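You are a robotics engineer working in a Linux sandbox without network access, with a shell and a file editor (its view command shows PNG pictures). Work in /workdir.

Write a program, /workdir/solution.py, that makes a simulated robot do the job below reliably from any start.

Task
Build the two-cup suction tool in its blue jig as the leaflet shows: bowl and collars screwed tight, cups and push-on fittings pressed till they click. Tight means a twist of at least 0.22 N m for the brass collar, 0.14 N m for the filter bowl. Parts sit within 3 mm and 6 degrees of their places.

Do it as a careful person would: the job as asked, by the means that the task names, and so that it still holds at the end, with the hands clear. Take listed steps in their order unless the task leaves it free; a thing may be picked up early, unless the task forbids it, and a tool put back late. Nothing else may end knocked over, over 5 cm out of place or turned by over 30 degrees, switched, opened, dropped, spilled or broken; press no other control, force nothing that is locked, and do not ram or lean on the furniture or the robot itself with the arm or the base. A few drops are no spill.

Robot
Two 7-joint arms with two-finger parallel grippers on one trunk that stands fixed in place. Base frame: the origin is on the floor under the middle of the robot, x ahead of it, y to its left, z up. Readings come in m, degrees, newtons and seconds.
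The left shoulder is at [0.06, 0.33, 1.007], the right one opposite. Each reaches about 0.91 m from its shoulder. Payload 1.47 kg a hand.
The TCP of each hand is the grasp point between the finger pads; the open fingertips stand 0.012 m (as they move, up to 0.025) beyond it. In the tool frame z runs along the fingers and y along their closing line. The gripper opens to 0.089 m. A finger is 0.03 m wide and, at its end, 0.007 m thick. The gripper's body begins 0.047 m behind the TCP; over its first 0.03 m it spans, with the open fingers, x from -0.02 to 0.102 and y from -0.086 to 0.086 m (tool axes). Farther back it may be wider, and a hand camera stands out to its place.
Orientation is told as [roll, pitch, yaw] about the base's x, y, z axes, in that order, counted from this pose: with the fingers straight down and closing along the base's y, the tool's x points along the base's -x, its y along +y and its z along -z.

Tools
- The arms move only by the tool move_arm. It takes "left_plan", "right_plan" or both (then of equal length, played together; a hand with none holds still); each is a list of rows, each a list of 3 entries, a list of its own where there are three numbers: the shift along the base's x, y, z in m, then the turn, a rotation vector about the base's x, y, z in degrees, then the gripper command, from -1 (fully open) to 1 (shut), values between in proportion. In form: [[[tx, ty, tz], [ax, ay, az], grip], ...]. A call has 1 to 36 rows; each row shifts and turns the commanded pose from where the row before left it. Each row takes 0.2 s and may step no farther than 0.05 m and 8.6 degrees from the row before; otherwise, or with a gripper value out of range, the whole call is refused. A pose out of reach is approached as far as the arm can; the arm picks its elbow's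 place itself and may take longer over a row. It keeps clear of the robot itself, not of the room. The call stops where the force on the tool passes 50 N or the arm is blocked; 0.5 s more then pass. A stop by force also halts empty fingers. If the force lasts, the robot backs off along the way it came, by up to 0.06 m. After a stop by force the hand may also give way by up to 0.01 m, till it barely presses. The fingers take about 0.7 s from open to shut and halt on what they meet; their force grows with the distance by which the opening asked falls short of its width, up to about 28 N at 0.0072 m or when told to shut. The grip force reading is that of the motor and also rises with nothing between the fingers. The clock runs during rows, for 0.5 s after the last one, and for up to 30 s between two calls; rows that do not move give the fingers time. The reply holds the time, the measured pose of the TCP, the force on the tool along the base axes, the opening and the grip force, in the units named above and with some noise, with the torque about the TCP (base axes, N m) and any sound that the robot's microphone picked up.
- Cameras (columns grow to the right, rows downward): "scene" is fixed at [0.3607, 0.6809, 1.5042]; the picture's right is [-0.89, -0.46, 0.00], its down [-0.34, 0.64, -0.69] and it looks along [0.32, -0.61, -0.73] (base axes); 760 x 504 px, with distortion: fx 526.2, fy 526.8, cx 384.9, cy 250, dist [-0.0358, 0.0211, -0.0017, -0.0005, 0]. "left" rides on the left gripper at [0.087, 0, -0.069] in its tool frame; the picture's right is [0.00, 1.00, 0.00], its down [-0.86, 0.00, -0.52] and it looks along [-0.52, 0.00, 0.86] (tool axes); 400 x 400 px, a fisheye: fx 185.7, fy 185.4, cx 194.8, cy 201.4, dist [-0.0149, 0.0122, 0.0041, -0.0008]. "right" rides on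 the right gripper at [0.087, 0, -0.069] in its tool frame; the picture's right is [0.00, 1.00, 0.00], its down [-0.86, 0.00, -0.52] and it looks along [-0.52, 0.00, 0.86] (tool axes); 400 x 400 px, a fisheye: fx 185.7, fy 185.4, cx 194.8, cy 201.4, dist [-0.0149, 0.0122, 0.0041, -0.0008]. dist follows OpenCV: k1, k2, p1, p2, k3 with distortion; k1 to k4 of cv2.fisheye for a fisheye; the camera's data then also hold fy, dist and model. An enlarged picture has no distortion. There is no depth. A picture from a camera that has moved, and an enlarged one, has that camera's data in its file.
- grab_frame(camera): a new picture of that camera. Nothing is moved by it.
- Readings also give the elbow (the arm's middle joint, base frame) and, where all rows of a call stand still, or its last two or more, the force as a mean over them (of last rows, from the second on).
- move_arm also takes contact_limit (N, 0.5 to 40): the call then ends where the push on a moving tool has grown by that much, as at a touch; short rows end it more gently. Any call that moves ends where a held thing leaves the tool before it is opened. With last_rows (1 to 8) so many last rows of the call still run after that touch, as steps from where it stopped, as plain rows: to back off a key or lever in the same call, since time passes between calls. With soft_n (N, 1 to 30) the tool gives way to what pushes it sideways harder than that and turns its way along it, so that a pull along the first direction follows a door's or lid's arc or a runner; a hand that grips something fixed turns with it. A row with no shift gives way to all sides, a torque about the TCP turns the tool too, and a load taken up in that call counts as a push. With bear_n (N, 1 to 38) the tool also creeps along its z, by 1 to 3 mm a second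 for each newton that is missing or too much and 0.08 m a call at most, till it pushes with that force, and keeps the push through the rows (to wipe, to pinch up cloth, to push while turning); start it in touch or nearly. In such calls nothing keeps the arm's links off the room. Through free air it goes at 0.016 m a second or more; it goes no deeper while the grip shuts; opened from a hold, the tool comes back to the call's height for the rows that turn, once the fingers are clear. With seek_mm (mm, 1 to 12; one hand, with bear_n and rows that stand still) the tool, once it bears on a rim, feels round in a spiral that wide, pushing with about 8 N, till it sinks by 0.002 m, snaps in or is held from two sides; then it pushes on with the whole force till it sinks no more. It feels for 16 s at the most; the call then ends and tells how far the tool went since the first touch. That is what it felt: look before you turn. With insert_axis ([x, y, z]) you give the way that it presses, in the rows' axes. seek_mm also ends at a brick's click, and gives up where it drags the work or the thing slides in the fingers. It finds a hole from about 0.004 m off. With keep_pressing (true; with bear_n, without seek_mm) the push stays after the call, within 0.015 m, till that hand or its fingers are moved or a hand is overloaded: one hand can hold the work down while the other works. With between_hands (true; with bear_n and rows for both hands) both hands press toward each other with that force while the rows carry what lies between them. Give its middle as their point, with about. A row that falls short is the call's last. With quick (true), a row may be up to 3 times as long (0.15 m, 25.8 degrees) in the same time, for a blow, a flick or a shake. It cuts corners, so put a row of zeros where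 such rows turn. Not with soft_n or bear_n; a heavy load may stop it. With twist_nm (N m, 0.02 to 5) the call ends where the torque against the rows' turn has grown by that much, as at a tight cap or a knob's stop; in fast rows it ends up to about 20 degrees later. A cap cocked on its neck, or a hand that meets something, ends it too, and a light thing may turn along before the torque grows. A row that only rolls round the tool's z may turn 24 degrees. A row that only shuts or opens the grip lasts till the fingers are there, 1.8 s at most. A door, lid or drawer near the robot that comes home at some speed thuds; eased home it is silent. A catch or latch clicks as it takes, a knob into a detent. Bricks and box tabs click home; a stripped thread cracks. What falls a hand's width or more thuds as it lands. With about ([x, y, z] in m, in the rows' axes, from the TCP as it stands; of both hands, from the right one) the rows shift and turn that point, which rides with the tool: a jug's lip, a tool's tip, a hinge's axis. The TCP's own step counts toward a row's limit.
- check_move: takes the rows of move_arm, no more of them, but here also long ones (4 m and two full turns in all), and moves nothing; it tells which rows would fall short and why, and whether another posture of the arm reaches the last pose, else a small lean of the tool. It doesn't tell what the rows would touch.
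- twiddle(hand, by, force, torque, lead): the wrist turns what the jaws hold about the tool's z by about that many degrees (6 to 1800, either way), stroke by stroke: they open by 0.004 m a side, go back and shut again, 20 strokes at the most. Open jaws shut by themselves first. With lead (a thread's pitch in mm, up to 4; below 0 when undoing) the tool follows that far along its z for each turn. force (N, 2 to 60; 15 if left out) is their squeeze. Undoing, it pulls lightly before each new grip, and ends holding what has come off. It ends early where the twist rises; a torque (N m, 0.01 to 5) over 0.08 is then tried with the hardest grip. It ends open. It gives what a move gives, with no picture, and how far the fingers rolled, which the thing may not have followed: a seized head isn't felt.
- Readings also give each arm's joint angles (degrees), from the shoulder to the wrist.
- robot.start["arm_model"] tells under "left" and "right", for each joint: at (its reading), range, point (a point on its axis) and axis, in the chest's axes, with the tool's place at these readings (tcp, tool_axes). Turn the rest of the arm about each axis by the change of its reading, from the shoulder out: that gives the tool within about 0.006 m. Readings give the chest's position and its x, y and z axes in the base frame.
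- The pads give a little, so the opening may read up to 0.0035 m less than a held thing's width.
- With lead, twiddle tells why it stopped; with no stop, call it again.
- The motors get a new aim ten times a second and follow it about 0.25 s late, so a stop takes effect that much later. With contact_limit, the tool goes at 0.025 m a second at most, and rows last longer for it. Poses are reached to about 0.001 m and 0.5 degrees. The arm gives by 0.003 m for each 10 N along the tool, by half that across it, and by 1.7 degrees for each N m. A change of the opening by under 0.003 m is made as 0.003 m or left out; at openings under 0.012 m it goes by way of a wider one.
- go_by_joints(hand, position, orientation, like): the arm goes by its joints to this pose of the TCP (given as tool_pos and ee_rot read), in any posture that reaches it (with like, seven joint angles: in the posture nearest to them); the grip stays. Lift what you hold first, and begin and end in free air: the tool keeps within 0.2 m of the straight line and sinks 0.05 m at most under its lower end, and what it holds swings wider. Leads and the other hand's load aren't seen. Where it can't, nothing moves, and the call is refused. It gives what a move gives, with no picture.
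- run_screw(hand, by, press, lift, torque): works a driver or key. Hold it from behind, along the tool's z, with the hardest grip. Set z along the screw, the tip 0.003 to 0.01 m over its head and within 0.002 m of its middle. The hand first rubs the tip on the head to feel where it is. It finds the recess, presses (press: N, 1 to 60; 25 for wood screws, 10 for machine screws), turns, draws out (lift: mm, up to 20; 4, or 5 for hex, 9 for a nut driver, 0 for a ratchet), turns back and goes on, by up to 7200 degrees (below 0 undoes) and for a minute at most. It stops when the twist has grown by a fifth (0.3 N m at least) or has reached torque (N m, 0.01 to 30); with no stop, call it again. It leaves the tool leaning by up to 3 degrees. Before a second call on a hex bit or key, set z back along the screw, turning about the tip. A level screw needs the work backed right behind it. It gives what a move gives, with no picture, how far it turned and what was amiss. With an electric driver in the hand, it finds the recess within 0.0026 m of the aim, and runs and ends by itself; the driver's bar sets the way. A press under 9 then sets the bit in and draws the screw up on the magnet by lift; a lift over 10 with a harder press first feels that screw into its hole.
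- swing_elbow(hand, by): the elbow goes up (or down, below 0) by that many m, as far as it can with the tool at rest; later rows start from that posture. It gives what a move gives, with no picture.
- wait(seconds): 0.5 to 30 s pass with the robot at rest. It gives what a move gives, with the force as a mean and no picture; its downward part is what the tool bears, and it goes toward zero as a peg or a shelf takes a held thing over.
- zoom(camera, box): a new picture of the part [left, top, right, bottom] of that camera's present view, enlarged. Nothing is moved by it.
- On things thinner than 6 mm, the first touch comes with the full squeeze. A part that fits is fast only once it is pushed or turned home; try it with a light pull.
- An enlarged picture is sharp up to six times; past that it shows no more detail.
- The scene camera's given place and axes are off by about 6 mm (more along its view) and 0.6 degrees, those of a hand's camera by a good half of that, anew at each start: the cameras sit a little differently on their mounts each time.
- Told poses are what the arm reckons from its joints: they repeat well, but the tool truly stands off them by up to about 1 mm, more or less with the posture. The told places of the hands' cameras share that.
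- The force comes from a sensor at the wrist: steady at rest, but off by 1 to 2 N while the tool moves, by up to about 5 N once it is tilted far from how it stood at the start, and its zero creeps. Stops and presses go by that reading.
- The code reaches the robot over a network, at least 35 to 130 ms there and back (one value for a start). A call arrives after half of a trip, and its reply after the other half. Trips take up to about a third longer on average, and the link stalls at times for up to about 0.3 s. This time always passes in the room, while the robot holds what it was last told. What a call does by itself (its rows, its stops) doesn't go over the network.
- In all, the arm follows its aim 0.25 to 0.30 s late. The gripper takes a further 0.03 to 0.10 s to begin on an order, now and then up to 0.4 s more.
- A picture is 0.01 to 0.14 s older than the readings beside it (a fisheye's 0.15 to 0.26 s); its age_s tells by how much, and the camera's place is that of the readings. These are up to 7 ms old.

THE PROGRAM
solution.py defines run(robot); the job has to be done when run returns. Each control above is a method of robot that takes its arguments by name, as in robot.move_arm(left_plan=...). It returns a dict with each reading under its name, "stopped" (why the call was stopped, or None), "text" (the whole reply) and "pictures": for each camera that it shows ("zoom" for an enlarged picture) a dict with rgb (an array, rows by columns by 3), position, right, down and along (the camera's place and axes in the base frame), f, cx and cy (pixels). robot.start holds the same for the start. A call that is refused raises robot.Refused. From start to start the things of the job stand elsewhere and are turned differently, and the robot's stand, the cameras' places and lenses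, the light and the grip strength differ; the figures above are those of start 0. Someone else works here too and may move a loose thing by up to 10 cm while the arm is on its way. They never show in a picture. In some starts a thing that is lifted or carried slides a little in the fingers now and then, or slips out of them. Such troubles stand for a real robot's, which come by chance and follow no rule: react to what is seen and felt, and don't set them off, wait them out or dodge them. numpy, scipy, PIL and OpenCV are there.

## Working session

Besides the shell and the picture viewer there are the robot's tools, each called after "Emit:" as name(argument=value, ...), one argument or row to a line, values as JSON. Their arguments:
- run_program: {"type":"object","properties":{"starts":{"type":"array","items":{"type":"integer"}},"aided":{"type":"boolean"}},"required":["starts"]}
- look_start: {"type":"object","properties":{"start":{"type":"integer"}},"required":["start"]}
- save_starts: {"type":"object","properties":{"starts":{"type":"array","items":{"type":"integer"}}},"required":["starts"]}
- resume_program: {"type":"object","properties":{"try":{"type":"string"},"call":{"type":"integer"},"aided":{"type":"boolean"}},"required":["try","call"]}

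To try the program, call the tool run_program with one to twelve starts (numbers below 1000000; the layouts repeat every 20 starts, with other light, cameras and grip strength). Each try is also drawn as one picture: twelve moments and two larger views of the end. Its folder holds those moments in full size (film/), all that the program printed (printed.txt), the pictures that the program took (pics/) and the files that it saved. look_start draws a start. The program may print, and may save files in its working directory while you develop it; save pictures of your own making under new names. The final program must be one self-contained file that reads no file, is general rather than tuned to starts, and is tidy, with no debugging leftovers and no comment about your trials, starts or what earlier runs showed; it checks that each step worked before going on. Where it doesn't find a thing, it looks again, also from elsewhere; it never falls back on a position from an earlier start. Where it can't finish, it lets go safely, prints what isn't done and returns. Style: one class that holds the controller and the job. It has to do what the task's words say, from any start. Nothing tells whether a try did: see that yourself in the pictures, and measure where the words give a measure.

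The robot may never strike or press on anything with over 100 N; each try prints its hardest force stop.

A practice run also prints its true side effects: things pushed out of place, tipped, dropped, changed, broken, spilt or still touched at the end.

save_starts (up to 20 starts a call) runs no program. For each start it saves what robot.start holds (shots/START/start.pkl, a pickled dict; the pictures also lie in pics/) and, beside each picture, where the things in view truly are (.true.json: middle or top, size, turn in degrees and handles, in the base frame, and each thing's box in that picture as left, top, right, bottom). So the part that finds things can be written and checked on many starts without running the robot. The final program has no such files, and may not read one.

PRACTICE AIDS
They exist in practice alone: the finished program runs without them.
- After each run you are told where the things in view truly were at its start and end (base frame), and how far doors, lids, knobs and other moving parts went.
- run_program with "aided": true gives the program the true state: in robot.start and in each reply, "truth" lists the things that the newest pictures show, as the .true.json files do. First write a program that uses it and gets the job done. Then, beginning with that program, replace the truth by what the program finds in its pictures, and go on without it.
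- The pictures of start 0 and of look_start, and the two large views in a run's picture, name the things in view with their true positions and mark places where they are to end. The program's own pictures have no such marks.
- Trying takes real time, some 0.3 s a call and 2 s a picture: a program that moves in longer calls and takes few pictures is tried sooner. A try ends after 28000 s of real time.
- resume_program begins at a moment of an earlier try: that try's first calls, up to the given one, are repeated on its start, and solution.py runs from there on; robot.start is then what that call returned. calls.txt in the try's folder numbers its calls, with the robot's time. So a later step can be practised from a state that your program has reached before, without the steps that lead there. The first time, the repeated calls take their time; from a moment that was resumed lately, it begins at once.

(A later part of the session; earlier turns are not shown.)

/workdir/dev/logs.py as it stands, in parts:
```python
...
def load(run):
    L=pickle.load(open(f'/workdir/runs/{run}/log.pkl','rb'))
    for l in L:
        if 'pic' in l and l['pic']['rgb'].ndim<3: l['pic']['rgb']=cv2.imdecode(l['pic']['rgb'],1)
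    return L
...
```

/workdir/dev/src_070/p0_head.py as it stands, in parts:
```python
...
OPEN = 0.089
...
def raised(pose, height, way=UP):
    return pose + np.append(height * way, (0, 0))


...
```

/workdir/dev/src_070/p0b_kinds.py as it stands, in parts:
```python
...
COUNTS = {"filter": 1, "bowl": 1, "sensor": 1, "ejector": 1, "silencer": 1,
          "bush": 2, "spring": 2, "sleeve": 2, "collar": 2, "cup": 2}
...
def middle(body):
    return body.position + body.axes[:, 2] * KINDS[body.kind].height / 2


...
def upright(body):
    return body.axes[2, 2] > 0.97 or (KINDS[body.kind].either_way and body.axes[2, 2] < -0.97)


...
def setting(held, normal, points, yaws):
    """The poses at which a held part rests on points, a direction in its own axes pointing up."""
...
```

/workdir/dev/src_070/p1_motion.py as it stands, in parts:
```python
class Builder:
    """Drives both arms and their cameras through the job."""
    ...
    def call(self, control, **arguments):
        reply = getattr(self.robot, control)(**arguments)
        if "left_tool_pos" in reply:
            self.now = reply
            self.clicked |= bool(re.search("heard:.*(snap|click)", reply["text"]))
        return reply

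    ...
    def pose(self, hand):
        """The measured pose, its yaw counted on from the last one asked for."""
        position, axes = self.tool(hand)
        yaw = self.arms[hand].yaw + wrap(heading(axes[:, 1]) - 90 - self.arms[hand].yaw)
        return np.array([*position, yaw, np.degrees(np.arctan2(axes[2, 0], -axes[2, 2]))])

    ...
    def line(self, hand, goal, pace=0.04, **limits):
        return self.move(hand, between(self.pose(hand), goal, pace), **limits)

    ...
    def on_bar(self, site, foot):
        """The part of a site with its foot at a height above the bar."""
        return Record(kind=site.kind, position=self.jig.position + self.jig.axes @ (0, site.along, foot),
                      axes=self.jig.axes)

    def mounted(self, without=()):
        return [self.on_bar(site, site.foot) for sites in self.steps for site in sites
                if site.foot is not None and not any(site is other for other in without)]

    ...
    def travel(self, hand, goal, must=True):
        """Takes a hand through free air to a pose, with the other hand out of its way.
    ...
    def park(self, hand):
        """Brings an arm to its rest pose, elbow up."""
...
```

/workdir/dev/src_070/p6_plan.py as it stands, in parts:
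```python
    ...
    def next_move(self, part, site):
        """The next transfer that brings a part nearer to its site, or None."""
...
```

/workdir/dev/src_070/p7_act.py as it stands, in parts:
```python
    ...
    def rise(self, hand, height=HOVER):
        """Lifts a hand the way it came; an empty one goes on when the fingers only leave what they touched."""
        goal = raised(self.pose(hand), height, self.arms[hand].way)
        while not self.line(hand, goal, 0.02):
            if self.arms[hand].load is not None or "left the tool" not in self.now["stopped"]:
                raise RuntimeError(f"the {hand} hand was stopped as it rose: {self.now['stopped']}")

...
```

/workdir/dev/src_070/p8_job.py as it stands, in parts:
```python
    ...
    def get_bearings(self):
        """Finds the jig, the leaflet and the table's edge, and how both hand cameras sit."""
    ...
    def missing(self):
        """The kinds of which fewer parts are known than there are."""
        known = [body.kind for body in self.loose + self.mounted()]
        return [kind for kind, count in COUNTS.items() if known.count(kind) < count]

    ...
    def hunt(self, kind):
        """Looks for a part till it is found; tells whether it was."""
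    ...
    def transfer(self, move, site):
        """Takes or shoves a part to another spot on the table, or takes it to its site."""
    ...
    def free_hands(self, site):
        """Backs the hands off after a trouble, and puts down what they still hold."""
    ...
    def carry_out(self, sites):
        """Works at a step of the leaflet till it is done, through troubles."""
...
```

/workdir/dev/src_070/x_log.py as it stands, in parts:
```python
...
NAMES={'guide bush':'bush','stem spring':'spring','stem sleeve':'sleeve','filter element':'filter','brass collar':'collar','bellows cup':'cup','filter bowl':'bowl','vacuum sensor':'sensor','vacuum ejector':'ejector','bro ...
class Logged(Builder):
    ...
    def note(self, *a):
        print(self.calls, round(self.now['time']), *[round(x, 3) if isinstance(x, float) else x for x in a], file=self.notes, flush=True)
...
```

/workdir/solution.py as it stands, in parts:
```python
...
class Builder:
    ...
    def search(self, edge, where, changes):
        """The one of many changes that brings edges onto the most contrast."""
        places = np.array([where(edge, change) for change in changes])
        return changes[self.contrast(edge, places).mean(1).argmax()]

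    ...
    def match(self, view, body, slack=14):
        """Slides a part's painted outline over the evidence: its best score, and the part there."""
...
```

```bash
cd /workdir/dev; cat > src/x_drop.py <<'EOF'

class Dropper(Logged):
    drops = 0
    def view(self, hand, picture):
        return Builder.view(self, hand, picture)
    def look_ahead(self): pass
    def fit_on(self, move, site):
        if site.kind not in self.pool: return super().fit_on(move, site)
        hand, arm, yaw, rng = move.hand, self.arms[move.hand], move.goal.pose[3], self.rng
        goal = raised(setting(arm.load, move.normal, self.on_bar(site, site.rest).position, [yaw])[0], site.entry - site.rest + 0.007)
        mode = ['front', 'side'][self.drops % 2]
        way = np.array([-1.0, 0, 0]) if mode == 'front' else np.array([0, np.sign(site.along), 0])
        far = rng.uniform(0.008, 0.08)
        start = raised(goal, far + 0.034, way)
        self.travel(hand, start)
        shut, wide = 1 - 2 * arm.opening / OPEN, max(1 - 2 * (arm.move.width + 0.014) / OPEN, -1)
        n = int((far + 0.034) / 0.025); rest = far + 0.034 - n * 0.025
        steps = ([0.025] * n + [rest, 0, 0])[:4]
        self.robot.grab_frame(camera='scene')
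        kind = arm.load.kind
        others = [np.array(t['centre']) for t in self.truth if NAMES.get(t['name']) == kind and t['centre'][2] < 0.89]
        self.call('move_arm', **{hand + '_plan': [[(-s * way).tolist(), [0, 0, 0], float(shut if i < 2 else wide)] for i, s in enumerate(steps)]})
        arm.opening = arm.move.width + 0.014; arm.load = None
        self.call('wait', seconds=3)
        self.rise(hand); self.park(hand)
        self.robot.grab_frame(camera='scene')
        others += [middle(p) for p in self.loose + self.mounted() if p.kind == kind] + self.gone
        T = [t for t in self.truth if NAMES.get(t['name']) == kind and all(np.linalg.norm(np.array(t['centre']) - o) > 0.006 for o in others)]
        self.drops += 1
        c = np.array(T[0]['centre']) if T else None
        self.note('DROP', mode, kind, int(np.sign(site.along)), round(far, 3), round(self.table.front - self.jig.position[0], 3), 'to', None if c is None else (c - self.jig.position + (0, 0, 0.066)).round(3).tolist(), T[0]['tilt'] if T else None)
        self.last_seen = c if c is not None and c[2] > 0.7 else None
        if c is not None and (c[2] < 0.7 or c[2] > 0.8):
            COUNTS[kind] -= 1; self.gone.append(c)
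        elif not self.hunt(kind):
            COUNTS[kind] -= 1; self.note('LOST', kind)
        else:
            self.note('FOUND', kind, (middle([p for p in self.loose if p.kind == kind][-1]) - self.jig.position + (0, 0, 0.066)).round(3).tolist())
    def experiment(self):
        self.rng = np.random.default_rng(int(self.now['left_tool_pos'][0] * 1e4 + self.now['right_tool_pos'][1] * 1e6) % 100000)
        self.gone = []
        self.steps = self.steps[5:]
        self.get_bearings()
        self.pool = ()
        for pool, count in ((('bush', 'spring', 'sleeve'), 22), (('sleeve', 'collar', 'cup'), 40)):
            if count == 40:
                self.pool = ()
                for sites in self.steps[:2]:
                    if COUNTS[sites[0].kind] == 2:
                        try: self.carry_out(sites)
                        except Exception as e: self.note('ERR', e)
            self.pool = pool
            for _ in range(70):
                if self.drops >= count or self.now['time'] > 2600: break
                parts = [p for p in self.loose if p.kind in pool and getattr(p, 'bad', 0) < 2]
                if not parts: break
                part = max(parts, key=lambda p: upright(p) * 0.7 + self.rng.random())
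                sites = next(s for s in self.steps if s[0].kind == part.kind)
                site = sites[int((part.position - self.jig.position)[1] < 0)]
                try:
                    self.shunned = []
                    move = self.next_move(part, site)
                    if move: self.transfer(move, site)
                    else: part.bad = 2
                except (RuntimeError, self.robot.Refused) as e:
                    self.note('TROUBLE', e); part.bad = getattr(part, 'bad', 0) + 1
                    try:
                        self.free_hands(site)
                        if part.kind in self.missing(): self.hunt(part.kind)
                    except Exception as e: self.note('ERR', e)
        print('drops', self.drops)

def run(robot):
    b = Dropper(robot)
    try: b.experiment()
    except Exception: b.note(traceback.format_exc()); print('FAILED')
EOF
sh mk.sh x_drop.py; cat src/p5_parts.py | sed -n 1,195p | grep -n "def " 
```

```text
2424 ../solution.py
4:    def prepare(self, view, level):
25:    def on_table(self, points, margin):
29:    def tints(self, view, bare):
42:    def evidence(tints, mask):
51:    def match(self, view, body, slack=14):
77:    def refine(self, view, body, slack):
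85:        def where(edge, change):
99:    def guesses(self, view, kind, point, groups):
112:    def explain(self, view, kind, point):
122:    def patches(view, paint):
128:    def find_parts(self, view, kinds):
152:    def share_on(view, mask, body):
157:    def supported(self, body, level):
164:    def take_in(self, view):
184:    def search_jig(self, view, kind, sightings):
```

Emit:
run_program(
  starts=[300,301,302,303,304,305,306,307,308,309,310,311],
  aided=true,
)

```text
start 300: the program ran to its end; ended at 2228 s after 1061 calls; force stops 2, the hardest at 73 N; side effects: suction bush on the floor; suction sleeve on the floor; suction bush on the floor; suction sleeve on the floor; suction collar on the floor; suction bar was pushed out of place; picture: runs/071_start300/film.png
truly, at the start (base frame, m): guide bush middle [0.741, 0.364, 0.748], turned -86.0 degrees; stem spring middle [0.615, 0.33, 0.752], turned -62.0 degrees; stem sleeve middle [0.571, 0.147, 0.753], turned 82.0 degrees; guide bush middle [0.58, -0.223, 0.748], turned 138.0 degrees; stem spring middle [0.527, 0.132, 0.752], turned -135.0 degrees; stem sleeve middle [0.79, 0.083, 0.753], turned -176.0 degrees; filter element middle [0.705, 0.412, 0.755], turned 67.0 degrees; brass collar middle [0.748, 0.302, 0.746], turned -94.0 degrees; bellows cup middle [0.577, 0.233, 0.752], turned 13.0 degrees; brass collar middle [0.777, -0.123, 0.746], turned -43.0 degrees; bellows cup middle [0.68, -0.283, 0.752], turned -157.0 degrees; filter bowl middle [0.584, -0.12, 0.757], turned -148.0 degrees; vacuum sensor middle [0.552, 0.385, 0.752], turned -148.0 degrees; vacuum ejector middle [0.521, 0.005, 0.753], turned 47.0 degrees; bronze silencer middle [0.766, -0.062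, 0.749], turned -165.0 degrees; tool bar middle [0.68, 0.09, 0.825], turned -90.0 degrees
truly, at the end (base frame, m): guide bush middle [0.409, 0.44, 0.013], turned -117.0 degrees; stem spring middle [0.755, -0.032, 0.749], turned -148.0 degrees; stem sleeve middle [0.311, 0.021, 0.012], turned -38.0 degrees; guide bush middle [0.373, 0.175, 0.013], turned 159.0 degrees; stem spring middle [0.559, 0.242, 0.749], turned 159.0 degrees; stem sleeve middle [0.388, -0.239, 0.012], turned -177.0 degrees; filter element middle [0.71, 0.416, 0.755], turned 64.0 degrees; brass collar middle [0.69, 0.188, 0.754], turned -151.0 degrees; bellows cup middle [0.496, 0.063, 0.867], turned -179.0 degrees; brass collar middle [0.246, -0.074, 0.02], turned -160.0 degrees; bellows cup middle [0.565, -0.045, 0.766], turned 50.0 degrees; filter bowl middle [0.614, -0.143, 0.757], turned -27.0 degrees; vacuum sensor middle [0.566, 0.418, 0.752], turned 136.0 degrees; vacuum ejector middle [0.474, 0.003, 0.753], turned -27.0 degrees; bronze silencer middle [0.766, -0.062, 0.749], turned -165.0 degrees; tool bar middle [0.61, 0.135, 0.816], turned 36.0 degrees
drops 22

start 301: the program ran to its end; ended at 1708 s after 831 calls; force stops 0; side effects: suction bush on the floor; suction collar on the floor; suction cup on the floor; suction bush on the floor; suction spring on the floor; suction collar was dropped, not set down; picture: runs/071_start301/film.png
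truly, at the start (base frame, m): guide bush middle [0.543, 0.132, 0.748], turned 31.0 degrees; stem spring middle [0.469, 0.242, 0.752], turned -93.0 degrees; stem sleeve middle [0.546, 0.048, 0.753], turned -41.0 degrees; guide bush middle [0.498, -0.098, 0.748], turned -116.0 degrees; stem spring middle [0.763, -0.048, 0.752], turned 107.0 degrees; stem sleeve middle [0.573, -0.122, 0.753], turned 101.0 degrees; filter element middle [0.65, 0.343, 0.755], turned -97.0 degrees; brass collar middle [0.771, 0.442, 0.746], turned -144.0 degrees; bellows cup middle [0.577, 0.44, 0.752], turned -58.0 degrees; brass collar middle [0.571, -0.054, 0.746], turned -42.0 degrees; bellows cup middle [0.718, -0.194, 0.752], turned 146.0 degrees; filter bowl middle [0.767, 0.128, 0.757], turned -62.0 degrees; vacuum sensor middle [0.645, -0.163, 0.752], turned 15.0 degrees; vacuum ejector middle [0.525, 0.302, 0.753], turned -67.0 degrees; bronze silencer middle [0.77, 0.196, 0.749], turned 46.0 degrees
truly, at the end (base frame, m): guide bush middle [-1.193, 1.453, 0.013], turned -36.0 degrees; stem sleeve middle [0.68, 0.015, 0.819], turned -32.0 degrees; guide bush middle [0.16, 0.015, 0.013], turned -9.0 degrees; stem spring middle [0.325, -0.072, 0.009], turned 63.0 degrees; stem sleeve middle [0.677, 0.283, 0.819], turned 45.0 degrees; filter element middle [0.652, 0.346, 0.755], turned -94.0 degrees; brass collar middle [1.13, -0.057, 0.006], turned 119.0 degrees; bellows cup middle [0.468, 0.013, 0.027], turned -67.0 degrees; brass collar middle [0.68, 0.015, 0.887], turned -106.0 degrees; bellows cup middle [0.806, 0.052, 0.767], turned 52.0 degrees; filter bowl middle [0.802, 0.128, 0.757], turned -32.0 degrees; vacuum sensor middle [0.646, -0.17, 0.752], turned -75.0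 degrees; vacuum ejector middle [0.525, 0.304, 0.753], turned -70.0 degrees; bronze silencer middle [0.77, 0.196, 0.749], turned 46.0 degrees
drops 25

start 302: the program ran to its end; ended at 2008 s after 972 calls; force stops 0; side effects: suction collar on the floor; suction cup on the floor; suction bush on the floor; suction collar was dropped, not set down; suction collar was dropped, not set down; picture: runs/071_start302/film.png
truly, at the start (base frame, m): guide bush middle [0.638, 0.445, 0.748], turned -87.0 degrees; stem spring middle [0.55, 0.32, 0.752], turned 62.0 degrees; stem sleeve middle [0.723, 0.432, 0.753], turned -174.0 degrees; guide bush middle [0.57, -0.148, 0.748], turned 36.0 degrees; stem spring middle [0.571, 0.16, 0.752], turned -35.0 degrees; stem sleeve middle [0.809, -0.052, 0.753], turned -137.0 degrees; filter element middle [0.616, 0.265, 0.755], turned -177.0 degrees; brass collar middle [0.676, 0.253, 0.746], turned -146.0 degrees; bellows cup middle [0.641, 0.37, 0.752], turned -135.0 degrees; brass collar middle [0.619, 0.104, 0.746], turned -71.0 degrees; bellows cup middle [0.654, -0.094, 0.752], turned 50.0 degrees; filter bowl middle [0.859, 0.288, 0.757], turned -49.0 degrees; vacuum sensor middle [0.689, 0.15, 0.752], turned -126.0 degrees; vacuum ejector middle [0.751, -0.121, 0.753], turned -83.0 degrees; bronze silencer middle [0.677, 0.081, 0.749], turned 101.0 degrees
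truly, at the end (base frame, m): 
FAILED

start 303: the program ran to its end; ended at 2620 s after 1292 calls; force stops 0; side effects: suction bush on the floor; suction sleeve on the floor; suction collar was dropped, not set down; suction collar was dropped, not set down; picture: runs/071_start303/film.png
truly, at the start (base frame, m): guide bush middle [0.576, 0.466, 0.748], turned -135.0 degrees; stem spring middle [0.492, -0.004, 0.752], turned 158.0 degrees; stem sleeve middle [0.456, 0.081, 0.753], turned 1.0 degrees; guide bush middle [0.555, -0.028, 0.748], turned -85.0 degrees; stem spring middle [0.645, -0.215, 0.752], turned -120.0 degrees; stem sleeve middle [0.544, 0.058, 0.753], turned -10.0 degrees; filter element middle [0.664, 0.563, 0.755], turned -77.0 degrees; brass collar middle [0.548, 0.124, 0.746], turned 49.0 degrees; bellows cup middle [0.708, 0.389, 0.752], turned -82.0 degrees; brass collar middle [0.579, -0.365, 0.746], turned -175.0 degrees; bellows cup middle [0.469, -0.1, 0.752], turned -21.0 degrees; filter bowl middle [0.585, -0.165, 0.757], turned -148.0 degrees; vacuum sensor middle [0.428, 0.266, 0.752], turned -111.0 degrees; vacuum ejector middle [0.652, -0.153, 0.753], turned -108.0 degrees; bronze silencer middle [0.64, -0.262, 0.749], turned -82.0 degrees; tool bar middle [0.63, 0.09, 0.825], turned -90.0 degrees
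truly, at the end (base frame, m): guide bush middle [0.09, 0.412, 0.013], turned 142.0 degrees; stem spring middle [0.13, -0.114, 0.055], turned -93.0 degrees; stem sleeve middle [0.63, -0.034, 0.843], turned -8.0 degrees; guide bush middle [0.456, -0.105, 0.767], turned -168.0 degrees; stem spring middle [0.631, -0.035, 0.818], turned -59.0 degrees; stem sleeve middle [0.249, -0.084, 0.012], turned -161.0 degrees; filter element middle [0.665, 0.563, 0.755], turned -77.0 degrees; brass collar middle [0.697, 0.76, 0.744], turned -87.0 degrees; bellows cup middle [0.559, 0.754, 0.747], turned 75.0 degrees; brass collar middle [0.451, -0.054, 0.746], turned -16.0 degrees; bellows cup middle [0.468, -0.103, 0.752], turned -16.0 degrees; filter bowl middle [0.56, -0.277, 0.757], turned 81.0 degrees; vacuum sensor middle [0.428, 0.266, 0.752], turned -111.0 degrees; vacuum ejector middle [0.659, -0.163, 0.753], turned -99.0 degrees; bronze silencer middle [0.642, -0.262, 0.749], turned 8.0 degrees; tool bar middle [0.63, 0.09, 0.825], turned -90.0 degrees
drops 25

start 304: the program ran to its end; ended at 2607 s after 1275 calls; force stops 0; side effects: suction bush on the floor; suction sleeve on the floor; suction collar on the floor; suction bush on the floor; suction cup on the floor; suction element on the floor; picture: runs/071_start304/film.png
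truly, at the start (base frame, m): guide bush middle [0.543, 0.186, 0.748], turned -25.0 degrees; stem spring middle [0.529, -0.027, 0.752], turned -34.0 degrees; stem sleeve middle [0.778, 0.137, 0.753], turned -3.0 degrees; guide bush middle [0.584, -0.032, 0.748], turned -171.0 degrees; stem spring middle [0.586, -0.315, 0.752], turned 97.0 degrees; stem sleeve middle [0.515, -0.24, 0.753], turned -41.0 degrees; filter element middle [0.564, 0.133, 0.755], turned -13.0 degrees; brass collar middle [0.594, 0.352, 0.746], turned 127.0 degrees; bellows cup middle [0.662, 0.473, 0.752], turned -31.0 degrees; brass collar middle [0.657, -0.341, 0.746], turned -42.0 degrees; bellows cup middle [0.489, -0.36, 0.752], turned 64.0 degrees; filter bowl middle [0.52, 0.355, 0.757], turned 118.0 degrees; vacuum sensor middle [0.783, -0.053, 0.752], turned 80.0 degrees; vacuum ejector middle [0.698, -0.189, 0.753], turned -117.0 degrees; bronze silencer middle [0.565, -0.173, 0.749], turned 166.0 degrees; tool bar middle [0.68, 0.04, 0.825], turned -90.0 degrees
truly, at the end (base frame, m): 
drops 28

start 305: the program ran to its end; ended at 2278 s after 1126 calls; force stops 0; side effects: suction collar on the floor; suction bush on the floor; suction collar on the floor; suction cup on the floor; suction bowl on the floor; suction collar was dropped, not set down; picture: runs/071_start305/film.png
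truly, at the start (base frame, m): guide bush middle [0.826, 0.32, 0.748], turned 10.0 degrees; stem spring middle [0.447, 0.238, 0.752], turned 0.0 degrees; stem sleeve middle [0.651, 0.425, 0.753], turned -67.0 degrees; guide bush middle [0.474, -0.18, 0.748], turned 83.0 degrees; stem spring middle [0.565, -0.003, 0.752], turned 62.0 degrees; stem sleeve middle [0.742, -0.369, 0.753], turned -83.0 degrees; filter element middle [0.551, 0.392, 0.755], turned -24.0 degrees; brass collar middle [0.506, 0.251, 0.746], turned -6.0 degrees; bellows cup middle [0.499, 0.165, 0.752], turned -179.0 degrees; brass collar middle [0.553, -0.225, 0.746], turned 122.0 degrees; bellows cup middle [0.662, -0.214, 0.752], turned -172.0 degrees; filter bowl middle [0.521, -0.089, 0.757], turned -66.0 degrees; vacuum sensor middle [0.58, 0.119, 0.752], turned -155.0 degrees; vacuum ejector middle [0.582, 0.059, 0.753], turned -111.0 degrees; bronze silencer middle [0.554, -0.316, 0.749], turned -51.0 degrees; tool bar middle [0.68, 0.04, 0.825], turned -90.0 degrees
truly, at the end (base frame, m): 
drops 27

start 306: the program ran to its end; ended at 2762 s after 1368 calls; force stops 0; side effects: suction bush on the floor; suction sleeve on the floor; suction collar on the floor; suction cup on the floor; suction bush on the floor; suction collar on the floor; picture: runs/071_start306/film.png
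truly, at the start (base frame, m): guide bush middle [0.511, 0.413, 0.748], turned -141.0 degrees; stem spring middle [0.44, -0.041, 0.752], turned -51.0 degrees; stem sleeve middle [0.512, 0.055, 0.753], turned -176.0 degrees; guide bush middle [0.629, -0.221, 0.748], turned 162.0 degrees; stem spring middle [0.521, -0.29, 0.752], turned -85.0 degrees; stem sleeve middle [0.753, -0.351, 0.753], turned 54.0 degrees; filter element middle [0.477, 0.15, 0.755], turned -109.0 degrees; brass collar middle [0.727, 0.097, 0.746], turned 143.0 degrees; bellows cup middle [0.601, 0.292, 0.752], turned -29.0 degrees; brass collar middle [0.456, -0.3, 0.746], turned 179.0 degrees; bellows cup middle [0.53, -0.232, 0.752], turned -2.0 degrees; filter bowl middle [0.554, -0.154, 0.757], turned 155.0 degrees; vacuum sensor middle [0.426, 0.242, 0.752], turned -109.0 degrees; vacuum ejector middle [0.721, -0.033, 0.753], turned 129.0 degrees; bronze silencer middle [0.398, -0.073, 0.749], turned -91.0 degrees; tool bar middle [0.63, -0.01, 0.825], turned -90.0 degrees
truly, at the end (base frame, m): 
drops 24

start 307: the program ran to its end; ended at 2065 s after 1003 calls; force stops 0; side effects: suction collar on the floor; suction cup on the floor; suction bush on the floor; suction collar on the floor; suction cup on the floor; suction bowl on the floor; picture: runs/071_start307/film.png
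truly, at the start (base frame, m): guide bush middle [0.504, -0.08, 0.748], turned 132.0 degrees; stem spring middle [0.471, 0.135, 0.752], turned 125.0 degrees; stem sleeve middle [0.564, 0.382, 0.753], turned 99.0 degrees; guide bush middle [0.477, 0.046, 0.748], turned -50.0 degrees; stem spring middle [0.804, -0.041, 0.752], turned -174.0 degrees; stem sleeve middle [0.616, -0.128, 0.753], turned 56.0 degrees; filter element middle [0.602, 0.248, 0.755], turned -137.0 degrees; brass collar middle [0.787, 0.228, 0.746], turned -177.0 degrees; bellows cup middle [0.763, 0.315, 0.752], turned 113.0 degrees; brass collar middle [0.535, -0.267, 0.746], turned 134.0 degrees; bellows cup middle [0.72, -0.31, 0.752], turned 130.0 degrees; filter bowl middle [0.661, 0.382, 0.757], turned -18.0 degrees; vacuum sensor middle [0.482, 0.319, 0.752], turned 79.0 degrees; vacuum ejector middle [0.555, 0.119, 0.753], turned -137.0 degrees; bronze silencer middle [0.686, 0.279, 0.749], turned -109.0 degrees
truly, at the end (base frame, m): guide bush middle [1.187, -0.397, 0.751], turned 0.0 degrees; stem spring middle [0.674, -0.034, 0.845], turned -120.0 degrees; stem sleeve middle [0.677, 0.216, 0.822], turned 118.0 degrees; guide bush middle [0.586, -0.589, 0.008], turned -76.0 degrees; stem spring middle [0.678, -0.034, 0.821], turned -175.0 degrees; stem sleeve middle [1.172, -0.316, 0.752], turned -25.0 degrees; filter element middle [0.602, 0.248, 0.755], turned -137.0 degrees; brass collar middle [0.252, 0.15, 0.021], turned -179.0 degrees; bellows cup middle [0.311, 0.004, 0.02], turned 84.0 degrees; brass collar middle [0.633, -0.608, 0.006], turned -105.0 degrees; bellows cup middle [0.273, 0.039, 0.012], turned 79.0 degrees; filter bowl middle [0.681, 0.749, 0.017],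 turned -146.0 degrees; vacuum sensor middle [0.482, 0.319, 0.752], turned 79.0 degrees; vacuum ejector middle [0.547, 0.11, 0.753], turned -120.0 degrees; bronze silencer middle [0.883, 0.249, 0.749], turned 169.0 degrees
drops 26

start 308: the program ran to its end; ended at 2626 s after 1149 calls; force stops 0; side effects: suction bush on the floor; suction bush on the floor; suction sleeve on the floor; suction collar on the floor; picture: runs/071_start308/film.png
truly, at the start (base frame, m): guide bush middle [0.505, 0.391, 0.748], turned 67.0 degrees; stem spring middle [0.548, -0.001, 0.752], turned -72.0 degrees; stem sleeve middle [0.469, 0.019, 0.753], turned -13.0 degrees; guide bush middle [0.586, -0.312, 0.748], turned 91.0 degrees; stem spring middle [0.547, -0.118, 0.752], turned -146.0 degrees; stem sleeve middle [0.511, -0.163, 0.753], turned 62.0 degrees; filter element middle [0.827, 0.261, 0.755], turned 152.0 degrees; brass collar middle [0.575, 0.416, 0.746], turned -75.0 degrees; bellows cup middle [0.525, 0.192, 0.752], turned 150.0 degrees; brass collar middle [0.77, -0.28, 0.746], turned 103.0 degrees; bellows cup middle [0.725, -0.381, 0.752], turned 135.0 degrees; filter bowl middle [0.774, -0.017, 0.757], turned -40.0 degrees; vacuum sensor middle [0.588, -0.183, 0.752], turned -115.0 degrees; vacuum ejector middle [0.523, -0.299, 0.753], turned 172.0 degrees; bronze silencer middle [0.591, -0.239, 0.749], turned 79.0 degrees; tool bar middle [0.68, -0.01, 0.825], turned -90.0 degrees
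truly, at the end (base frame, m): guide bush middle [0.701, 1.9, 0.013], turned 89.0 degrees; stem spring middle [0.667, 0.074, 0.818], turned 37.0 degrees; stem sleeve middle [0.666, 0.107, 0.819], turned -22.0 degrees; guide bush middle [0.835, -0.662, 0.008], turned 72.0 degrees; stem spring middle [0.729, 0.299, 0.749], turned -83.0 degrees; stem sleeve middle [0.216, 0.13, 0.012], turned -43.0 degrees; filter element middle [0.827, 0.261, 0.755], turned 152.0 degrees; brass collar middle [0.572, 0.66, 0.746], turned -90.0 degrees; bellows cup middle [0.587, -0.259, 0.762], turned -47.0 degrees; brass collar middle [-0.332, -0.257, 0.021], turned 1.0 degrees; bellows cup middle [0.833, -0.199, 0.766], turned -132.0 degrees; filter bowl middle [0.774, -0.017, 0.757], turned -40.0 degrees; vacuum sensor middle [0.549, -0.189, 0.752], turned -25.0 degrees; vacuum ejector middle [0.523, -0.299, 0.753], turned 172.0 degrees; bronze silencer middle [0.584, -0.236, 0.749], turned 160.0 degrees; tool bar middle [0.68, -0.01, 0.825], turned -90.0 degrees
drops 30

start 309: the program ran to its end; ended at 2308 s after 1184 calls; force stops 0; side effects: suction spring on the floor; suction sleeve on the floor; suction collar on the floor; suction sleeve on the floor; suction collar on the floor; suction cup on the floor; picture: runs/071_start309/film.png
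truly, at the start (base frame, m): guide bush middle [0.7, 0.288, 0.748], turned 64.0 degrees; stem spring middle [0.657, 0.475, 0.752], turned 89.0 degrees; stem sleeve middle [0.794, 0.214, 0.753], turned 121.0 degrees; guide bush middle [0.761, -0.255, 0.748], turned -165.0 degrees; stem spring middle [0.516, -0.271, 0.752], turned -77.0 degrees; stem sleeve middle [0.589, -0.058, 0.753], turned -85.0 degrees; filter element middle [0.563, 0.22, 0.755], turned 52.0 degrees; brass collar middle [0.594, 0.133, 0.746], turned -112.0 degrees; bellows cup middle [0.496, 0.19, 0.752], turned -56.0 degrees; brass collar middle [0.615, -0.217, 0.746], turned 8.0 degrees; bellows cup middle [0.64, -0.301, 0.752], turned -94.0 degrees; filter bowl middle [0.565, 0.327, 0.757], turned -108.0 degrees; vacuum sensor middle [0.801, 0.016, 0.752], turned 63.0 degrees; vacuum ejector middle [0.525, 0.05, 0.753], turned 84.0 degrees; bronze silencer middle [0.559, -0.141, 0.749], turned 75.0 degrees; tool bar middle [0.68, 0.04, 0.825], turned -90.0 degrees
truly, at the end (base frame, m): 
drops 22

start 310: the program ran to its end; ended at 2605 s after 1272 calls; force stops 0; side effects: suction bush on the floor; suction collar on the floor; suction bush on the floor; suction spring on the floor; suction collar on the floor; suction cup on the floor; picture: runs/071_start310/film.png
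truly, at the start (base frame, m): guide bush middle [0.477, 0.44, 0.748], turned 143.0 degrees; stem spring middle [0.679, 0.522, 0.752], turned 108.0 degrees; stem sleeve middle [0.624, 0.292, 0.753], turned 35.0 degrees; guide bush middle [0.484, -0.318, 0.748], turned -96.0 degrees; stem spring middle [0.679, -0.17, 0.752], turned 167.0 degrees; stem sleeve middle [0.762, -0.097, 0.753], turned -65.0 degrees; filter element middle [0.449, 0.048, 0.755], turned 65.0 degrees; brass collar middle [0.547, 0.11, 0.746], turned -180.0 degrees; bellows cup middle [0.714, 0.323, 0.752], turned -81.0 degrees; brass collar middle [0.566, -0.167, 0.746], turned 27.0 degrees; bellows cup middle [0.676, -0.286, 0.752], turned 111.0 degrees; filter bowl middle [0.501, 0.262, 0.757], turned -5.0 degrees; vacuum sensor middle [0.577, -0.266, 0.752], turned 165.0 degrees; vacuum ejector middle [0.543, 0.34, 0.753], turned 159.0 degrees; bronze silencer middle [0.515, -0.255, 0.749], turned -18.0 degrees; tool bar middle [0.68, 0.09, 0.825], turned -90.0 degrees
truly, at the end (base frame, m): 
drops 26

start 311: the program ran to its end; ended at 2030 s after 966 calls; force stops 0; side effects: suction bush on the floor; suction sleeve on the floor; suction collar on the floor; suction cup on the floor; suction collar on the floor; suction cup on the floor; picture: runs/071_start311/film.png
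truly, at the start (base frame, m): guide bush middle [0.589, 0.539, 0.748], turned -170.0 degrees; stem spring middle [0.537, 0.358, 0.752], turned -35.0 degrees; stem sleeve middle [0.608, 0.437, 0.753], turned -6.0 degrees; guide bush middle [0.565, -0.137, 0.748], turned 80.0 degrees; stem spring middle [0.467, -0.051, 0.752], turned -164.0 degrees; stem sleeve middle [0.734, -0.236, 0.753], turned -164.0 degrees; filter element middle [0.5, 0.115, 0.755], turned -11.0 degrees; brass collar middle [0.513, 0.498, 0.746], turned -88.0 degrees; bellows cup middle [0.783, 0.418, 0.752], turned 105.0 degrees; brass collar middle [0.489, 0.059, 0.746], turned 105.0 degrees; bellows cup middle [0.733, -0.079, 0.752], turned 131.0 degrees; filter bowl middle [0.549, -0.079, 0.757], turned 25.0 degrees; vacuum sensor middle [0.799, 0.191, 0.752], turned -57.0 degrees; vacuum ejector middle [0.607, -0.188, 0.753], turned 98.0 degrees; bronze silencer middle [0.595, 0.094, 0.749], turned 21.0 degrees; tool bar middle [0.68, 0.14, 0.825], turned -90.0 degrees
truly, at the end (base frame, m): guide bush middle [1.188, 0.099, 0.013], turned 111.0 degrees; stem spring middle [0.696, 0.282, 0.818], turned 75.0 degrees; stem sleeve middle [0.361, 0.282, 0.012], turned -120.0 degrees; guide bush middle [0.663, 0.181, 0.761], turned -77.0 degrees; stem spring middle [0.68, 0.015, 0.843], turned -45.0 degrees; stem sleeve middle [0.667, -0.001, 0.819], turned -156.0 degrees; filter element middle [0.497, 0.116, 0.755], turned -9.0 degrees; brass collar middle [-0.205, 0.275, 0.021], turned 32.0 degrees; bellows cup middle [0.377, 0.514, 0.027], turned -102.0 degrees; brass collar middle [0.268, 0.08, 0.006], turned -99.0 degrees; bellows cup middle [0.134, 0.841, 0.027], turned 97.0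 degrees; filter bowl middle [0.549, -0.079, 0.757], turned 25.0 degrees; vacuum sensor middle [0.799, 0.191, 0.752], turned -57.0 degrees; vacuum ejector middle [0.607, -0.188, 0.753], turned 98.0 degrees; bronze silencer middle [0.595, 0.094, 0.749], turned 21.0 degrees
drops 29
```

```bash
cd /workdir; cp dev/final_070.py solution.py
cat > dev/t90.py <<'EOF'
import glob,re,sys,numpy as np
R=[]
for r in sorted(sum([glob.glob(f'/workdir/runs/{a}_*') for a in sys.argv[1:]],[])):
    L=open(r+'/notes.txt').read().splitlines()
    for i,l in enumerate(L):
        m=re.match(r'\d+ \d+ DROP (\w+) (\w+) (-?\d) (\S+) (\S+) to (None|\[.*\]) (\S+)',l)
        if not m: continue
        nxt=next((x for x in L[i+1:] if re.search(' (DROP|LOST|FOUND) ',x)),'')
        c=eval(m[6]); 
        if c is None and 'FOUND' in nxt: c=eval(nxt.split(None,4)[4])
        lost='LOST' in nxt or c is None or c[2]<-0.1
        R.append(dict(mode=m[1],kind=m[2],side=int(m[3]),far=float(m[4]),front=float(m[5]),c=c,lost=lost,run=r[-8:]))
if __name__=='__main__':
  print(len(R), sorted(set(r['front'] for r in R)))
  for mode in sorted(set(r['mode'] for r in R)):
    A=[r for r in R if r['mode']==mode]
    print(mode,len(A),'lost',sum(r['lost'] for r in A))
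    print('  by kind',{k:(sum(r['lost'] for r in A if r['kind']==k),sum(r['kind']==k for r in A)) for k in ('bush','spring','sleeve','collar','cup')})
    print('  by far',[(a,sum(r['lost'] for r in A if a<=r['far']<b),sum(a<=r['far']<b for r in A)) for a,b in zip((0,.02,.03,.04,.05,.06,.07),(.02,.03,.04,.05,.06,.07,.2))])
  import matplotlib; 
EOF
sed -i '$d' dev/t90.py; python3 dev/t90.py 071
```

```text
310 [-0.252, -0.251, -0.249, -0.248, -0.247, -0.246, -0.244]
front 157 lost 42
  by kind {'bush': (12, 29), 'spring': (4, 33), 'sleeve': (6, 39), 'collar': (12, 33), 'cup': (8, 23)}
  by far [(0, 1, 21), (0.02, 8, 25), (0.03, 7, 20), (0.04, 7, 26), (0.05, 6, 19), (0.06, 5, 21), (0.07, 8, 25)]
side 153 lost 29
  by kind {'bush': (7, 20), 'spring': (0, 38), 'sleeve': (5, 36), 'collar': (9, 30), 'cup': (8, 29)}
  by far [(0, 3, 22), (0.02, 3, 19), (0.03, 7, 16), (0.04, 6, 19), (0.05, 8, 26), (0.06, 1, 25), (0.07, 1, 26)]
```

```bash
cd /workdir/dev; cat > t91.py <<'EOF'
from t90 import *
import cv2
modes=sorted(set(r['mode'] for r in R))
ims=[]
col=dict(bush=(120,120,120),spring=(0,160,0),sleeve=(0,0,0),collar=(0,170,220),cup=(0,0,220))
for mode in modes:
    im=np.full((600,640,3),255,np.uint8); P=lambda x,y:(int(320-y*330),int(330-x*330))
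    cv2.rectangle(im,P(-.044,.169),P(.044,-.169),(200,100,0),1); cv2.line(im,P(-.25,1),P(-.25,-1),(0,0,0),1)
    for r in R:
        if r['mode']!=mode or r['c'] is None: continue
        x,y,z=r['c']; y*=r['side']
        p=P(np.clip(x,-.8,.98),np.clip(y,-.95,.95))
        if r['lost']: cv2.drawMarker(im,p,col[r['kind']],cv2.MARKER_TILTED_CROSS,10,2)
        else: cv2.circle(im,p,3,col[r['kind']],-1)
    cv2.putText(im,mode+' none:%d'%sum(r['mode']==mode and r['c'] is None for r in R),(5,20),0,.7,(0,0,0),2); ims.append(im)
cv2.imwrite('/tmp/d.png',np.hstack(ims))
EOF
python3 t91.py 071
```

```text
(no output)
```

View /tmp/d.png

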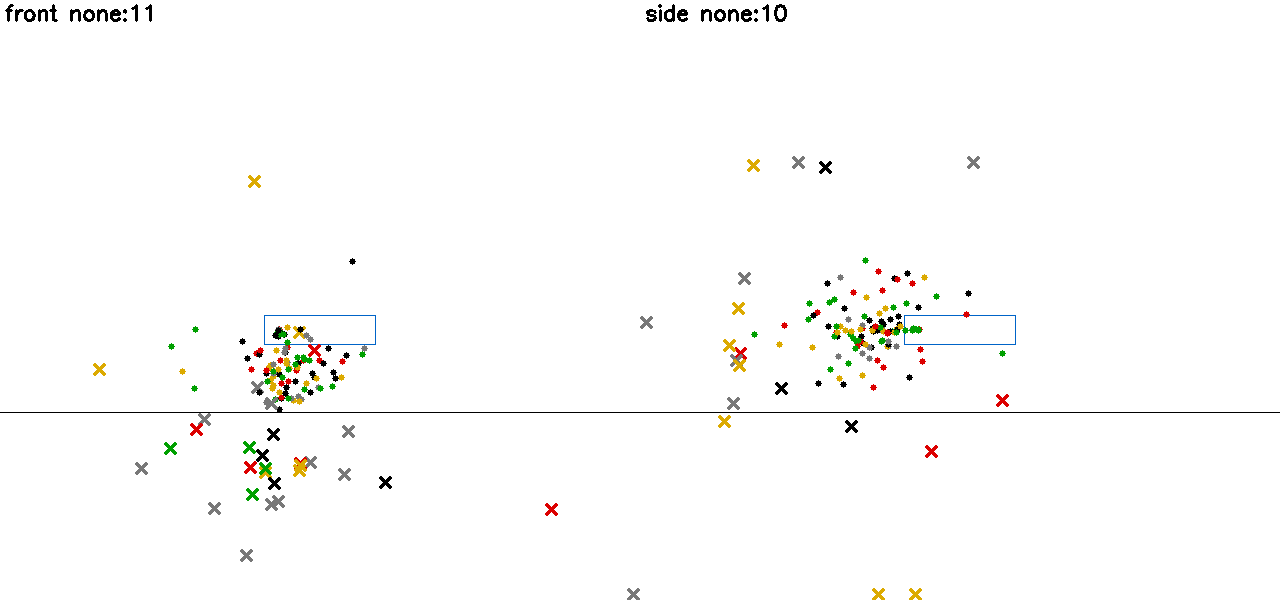

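```bash
cd /workdir; cat > dev/t92.py <<'EOF'
import glob,sys,numpy as np
D=[];E=[]
for r in sorted(glob.glob(f'/workdir/runs/{sys.argv[1]}_*')):
    C=[l.split() for l in open(r+'/calls.txt')]
    n=[c[3] for c in C]; t=[float(c[1]) for c in C]
    for i in range(3,len(C)-5):
        if n[i:i+2]==['zoom','zoom'] and 'wait' in n[i+2:i+6]:
            j=i+2+n[i+2:i+6].index('wait')
            D.append(t[j-1]-t[j-2]); E.append(t[i-1]-t[i-2])
print(len(D),np.percentile(D,[5,25,50,75,95]),np.percentile(E,[5,25,50,75,95]))
EOF
python3 dev/t92.py 070; grep -h " sight " runs/069*/notes.txt | cut -d' ' -f3- | sed 's/  */ /g' | sort | uniq -c | sort -rn | head -20
```

```text
175 [2.4 2.4 2.8 2.8 2.9] [2.6 3.4 4.1 4.7 5.6]
    180 sight [-0.075 0. 0. ]
```

```bash
cd /workdir/dev; cat > t93.py <<'EOF'
from t90 import *
for r in R:
    if r['lost'] and r['c'] is not None and r['c'][2]>-0.1: print(r['run'],r['mode'],r['kind'],r['c'])
EOF
python3 t93.py 071; cd ..; grep -n "STOP\|TROUBLE\|ERR\|DROP" runs/071_start300/notes.txt | grep -v "left the tool" | tail -32 | cut -c1-190; tail -12 runs/071_start302/notes.txt | cut -c1-170
```

```text
start302 front collar [-0.007, -0.062, 0.014]
start303 front bush [-0.173, -0.19, 0.028]
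start303 side collar [0.066, 0.67, 0.004]
start303 side cup [-0.072, 0.664, 0.007]
start307 side bush [0.507, -0.488, 0.011]
start307 side sleeve [0.492, -0.407, 0.012]
start308 side collar [-0.108, 0.669, 0.006]
start310 side sleeve [-0.176, -0.541, 0.012]
34:200 354 DROP side spring 1 0.013 -0.246 to [0.001, 0.133, 0.16] 46
45:251 480 DROP front bush -1 0.054 -0.246 to [-0.308, 0.085, -0.727] 90
52:286 575 DROP side spring -1 0.035 -0.246 to None None
63:326 659 DROP front sleeve 1 0.023 -0.246 to None None
69:441 899 DROP side spring -1 0.04 -0.244 to [0.005, -0.142, 0.078] 180
71:458 933 DROP front spring 1 0.026 -0.246 to [-0.006, 0.122, 0.16] 37
74:475 961 DROP side cup 1 0.04 -0.246 to [0.014, 0.531, 0.012] 0
80:497 1001 DROP front collar -1 0.064 -0.244 to [-0.433, -0.164, -0.72] 90
84:521 1045 DROP side cup 1 0.009 -0.246 to [0.001, 0.124, 0.163] 12
92:551 1094 DROP front collar 1 0.075 -0.246 to [-0.126, 0.417, 0.021] 90
97:573 1128 DROP side cup -1 0.039 -0.244 to [-0.059, -0.12, 0.027] 90
107:609 1196 DROP front cup -1 0.08 -0.244 to [-0.12, -0.207, 0.027] 90
117:649 1263 DROP side collar 1 0.066 -0.246 to [0.0, 0.346, 0.006] 180
123:669 1297 DROP front collar 1 0.01 -0.246 to [0.009, 0.098, 0.014] 180
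142:721 1441 TROUBLE the fingers met something on their way down to the sleeve
149:736 1486 TROUBLE the fingers met something on their way down to the sleeve
154:757 1570 TROUBLE the fingers met something on their way down to the sleeve
156:765 1587 TROUBLE the fingers met something on their way down to the sleeve
167:811 1675 DROP side cup -1 0.043 -0.244 to [-0.094, -0.115, 0.012] 180
180:832 1734 TROUBLE the fingers met something on their way down to the sleeve
183:840 1752 TROUBLE the fingers met something on their way down to the sleeve
198:885 1866 TROUBLE the fingers met something on their way down to the sleeve
203:898 1893 STOP stopped in row 2 (left hand): the force on the tool passed its limit at 73 N (the readings are from after the stop); the commanded pose is now the mea
204:900 1900 TROUBLE the fingers met something on their way down to the cup
210:922 1956 TROUBLE the fingers met something on their way down to the sleeve
213:927 1961 STOP stopped in row 2 (left hand): the force on the tool passed its limit at 50 N (the readings are from after the stop); the commanded pose is now the mea
214:929 1968 TROUBLE the fingers met something on their way down to the cup
219:942 1993 TROUBLE the cup touches down too early: it has slid or something is in the way
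231:989 2081 DROP front cup -1 0.062 -0.244 to [-0.093, -0.05, 0.012] 0
239:1014 2128 DROP side cup -1 0.054 -0.244 to [0.176, -0.247, 0.027] 90
251:1053 2218 TROUBLE the fingers met something on their way down to the cup
253:1061 2228 TROUBLE the fingers met something on their way down to the cup
         ~~~~~~~~~~~~^^
  File "solution.py", line 2411, in experiment
    if move: self.transfer(move, site)
             ~~~~~~~~~~~~~^^^^^^^^^^^^
  File "solution.py", line 2143, in transfer
    self.fit_on(move, site)
    ~~~~~~~~~~~^^^^^^^^^^^^
  File "solution.py", line 2386, in fit_on
    self.note('FOUND', kind, (middle([p for p in self.loose if p.kind == kind][-1]) - self.jig.position + (0, 0, 0.066)).round(3).tolist())
                                     ~~~~~~~~~~~~~~~~~~~~~~~~~~~~~~~~~~~~~~~~~^^^^
IndexError: list index out of range
```

```bash
cd /workdir; grep -h "TROUBLE\|ERR" runs/071*/notes.txt | cut -d' ' -f3- | sed 's/row [0-9]*/row N/; s/left\|right/H/g' | cut -c1-130 | sort | uniq -c | sort -rn | head -30; sed -n 160,195p dev/src/p5_parts.py; sed -n 22,28p dev/src/p5_parts.py
```

```text
      8 TROUBLE the fingers met something on their way down to the sleeve
      4 TROUBLE the fingers met something on their way down to the cup
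      4 TROUBLE the fingers did not close on the cup
      3 TROUBLE the H arm was stopped on its way: stopped in row N (H hand): the held thing H the tool; the commanded pose is now the meas
      1 TROUBLE the fingers met something on their way down to the spring
      1 TROUBLE the fingers did not close on the spring
      1 TROUBLE the fingers did not close on the bush
      1 TROUBLE the cup touches down too early: it has slid or something is in the way
      1 TROUBLE the H hand was stopped as it rose: stopped in row N (H hand): the held thing H the tool; the commanded pose is now the mea
        if level > self.table.z:
            return self.gap(under[None, None], solids_of(self.jig), 0.01)[0] < 0.003
        return self.on_table(under, -0.004)

    def take_in(self, view):
        """Brings the list of loose parts up to date with a picture."""
        if not self.prepare(view, self.table.z):
            return
        finished = [sites[0].kind for sites in self.steps if all(site.done for site in sites)]
        found, kept = self.find_parts(view, [kind for kind in COUNTS if kind not in finished]), []
        for old in [part for part in self.loose if part.kind not in finished]:
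            same = [new for new in found if np.linalg.norm(middle(new) - middle(old)) < 0.017]
            if same:
                found = [new for new in found if not any(new is other for other in same)]
                if same[0].weight > 0.8 * old.weight:
                    vars(old).update(vars(same[0]))
                    found += same[1:]
            elif (self.on_bench(old) and self.share_on(view, view.plain, old) > 0.6
                  and self.match(view, old, 3)[1] < 0.05):
                self.last_seen = middle(old)
                continue
            kept.append(old)
        self.loose = kept + found

    def search_jig(self, view, kind, sightings):
        """Looks for a part on the jig's plate and bar; it counts once two views from different sides agree."""
        for level in self.table.z + np.array([PLATE_TOP, BAR_TOP]):
            for part in self.find_parts(view, [kind]) if self.prepare(view, level) else []:
                part.sight, part.urgency = unit(view.position - middle(part)), 2
                if part.quality < 0.55:
                    continue
                same = [other for other in sightings if np.linalg.norm(middle(part) - middle(other)) < 0.004
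                        and part.axes[2] @ other.axes[2] > 0.9 and part.sight @ other.sight < 0.95]
                sightings.append(part)
                if same and all(np.linalg.norm(middle(part) - middle(other)) > 0.017 for other in self.loose):
                    self.loose.append(max([part] + same, key=lambda body: body.quality))
        view.evidence = self.evidence(self.tints(view, bare), view.plain)
        return True

    def on_table(self, points, margin):
        aside = np.abs(points[..., 1] - self.jig.position[1])
        return (points[..., 0] > self.table.front + margin) & (aside < BENCH - margin)
```

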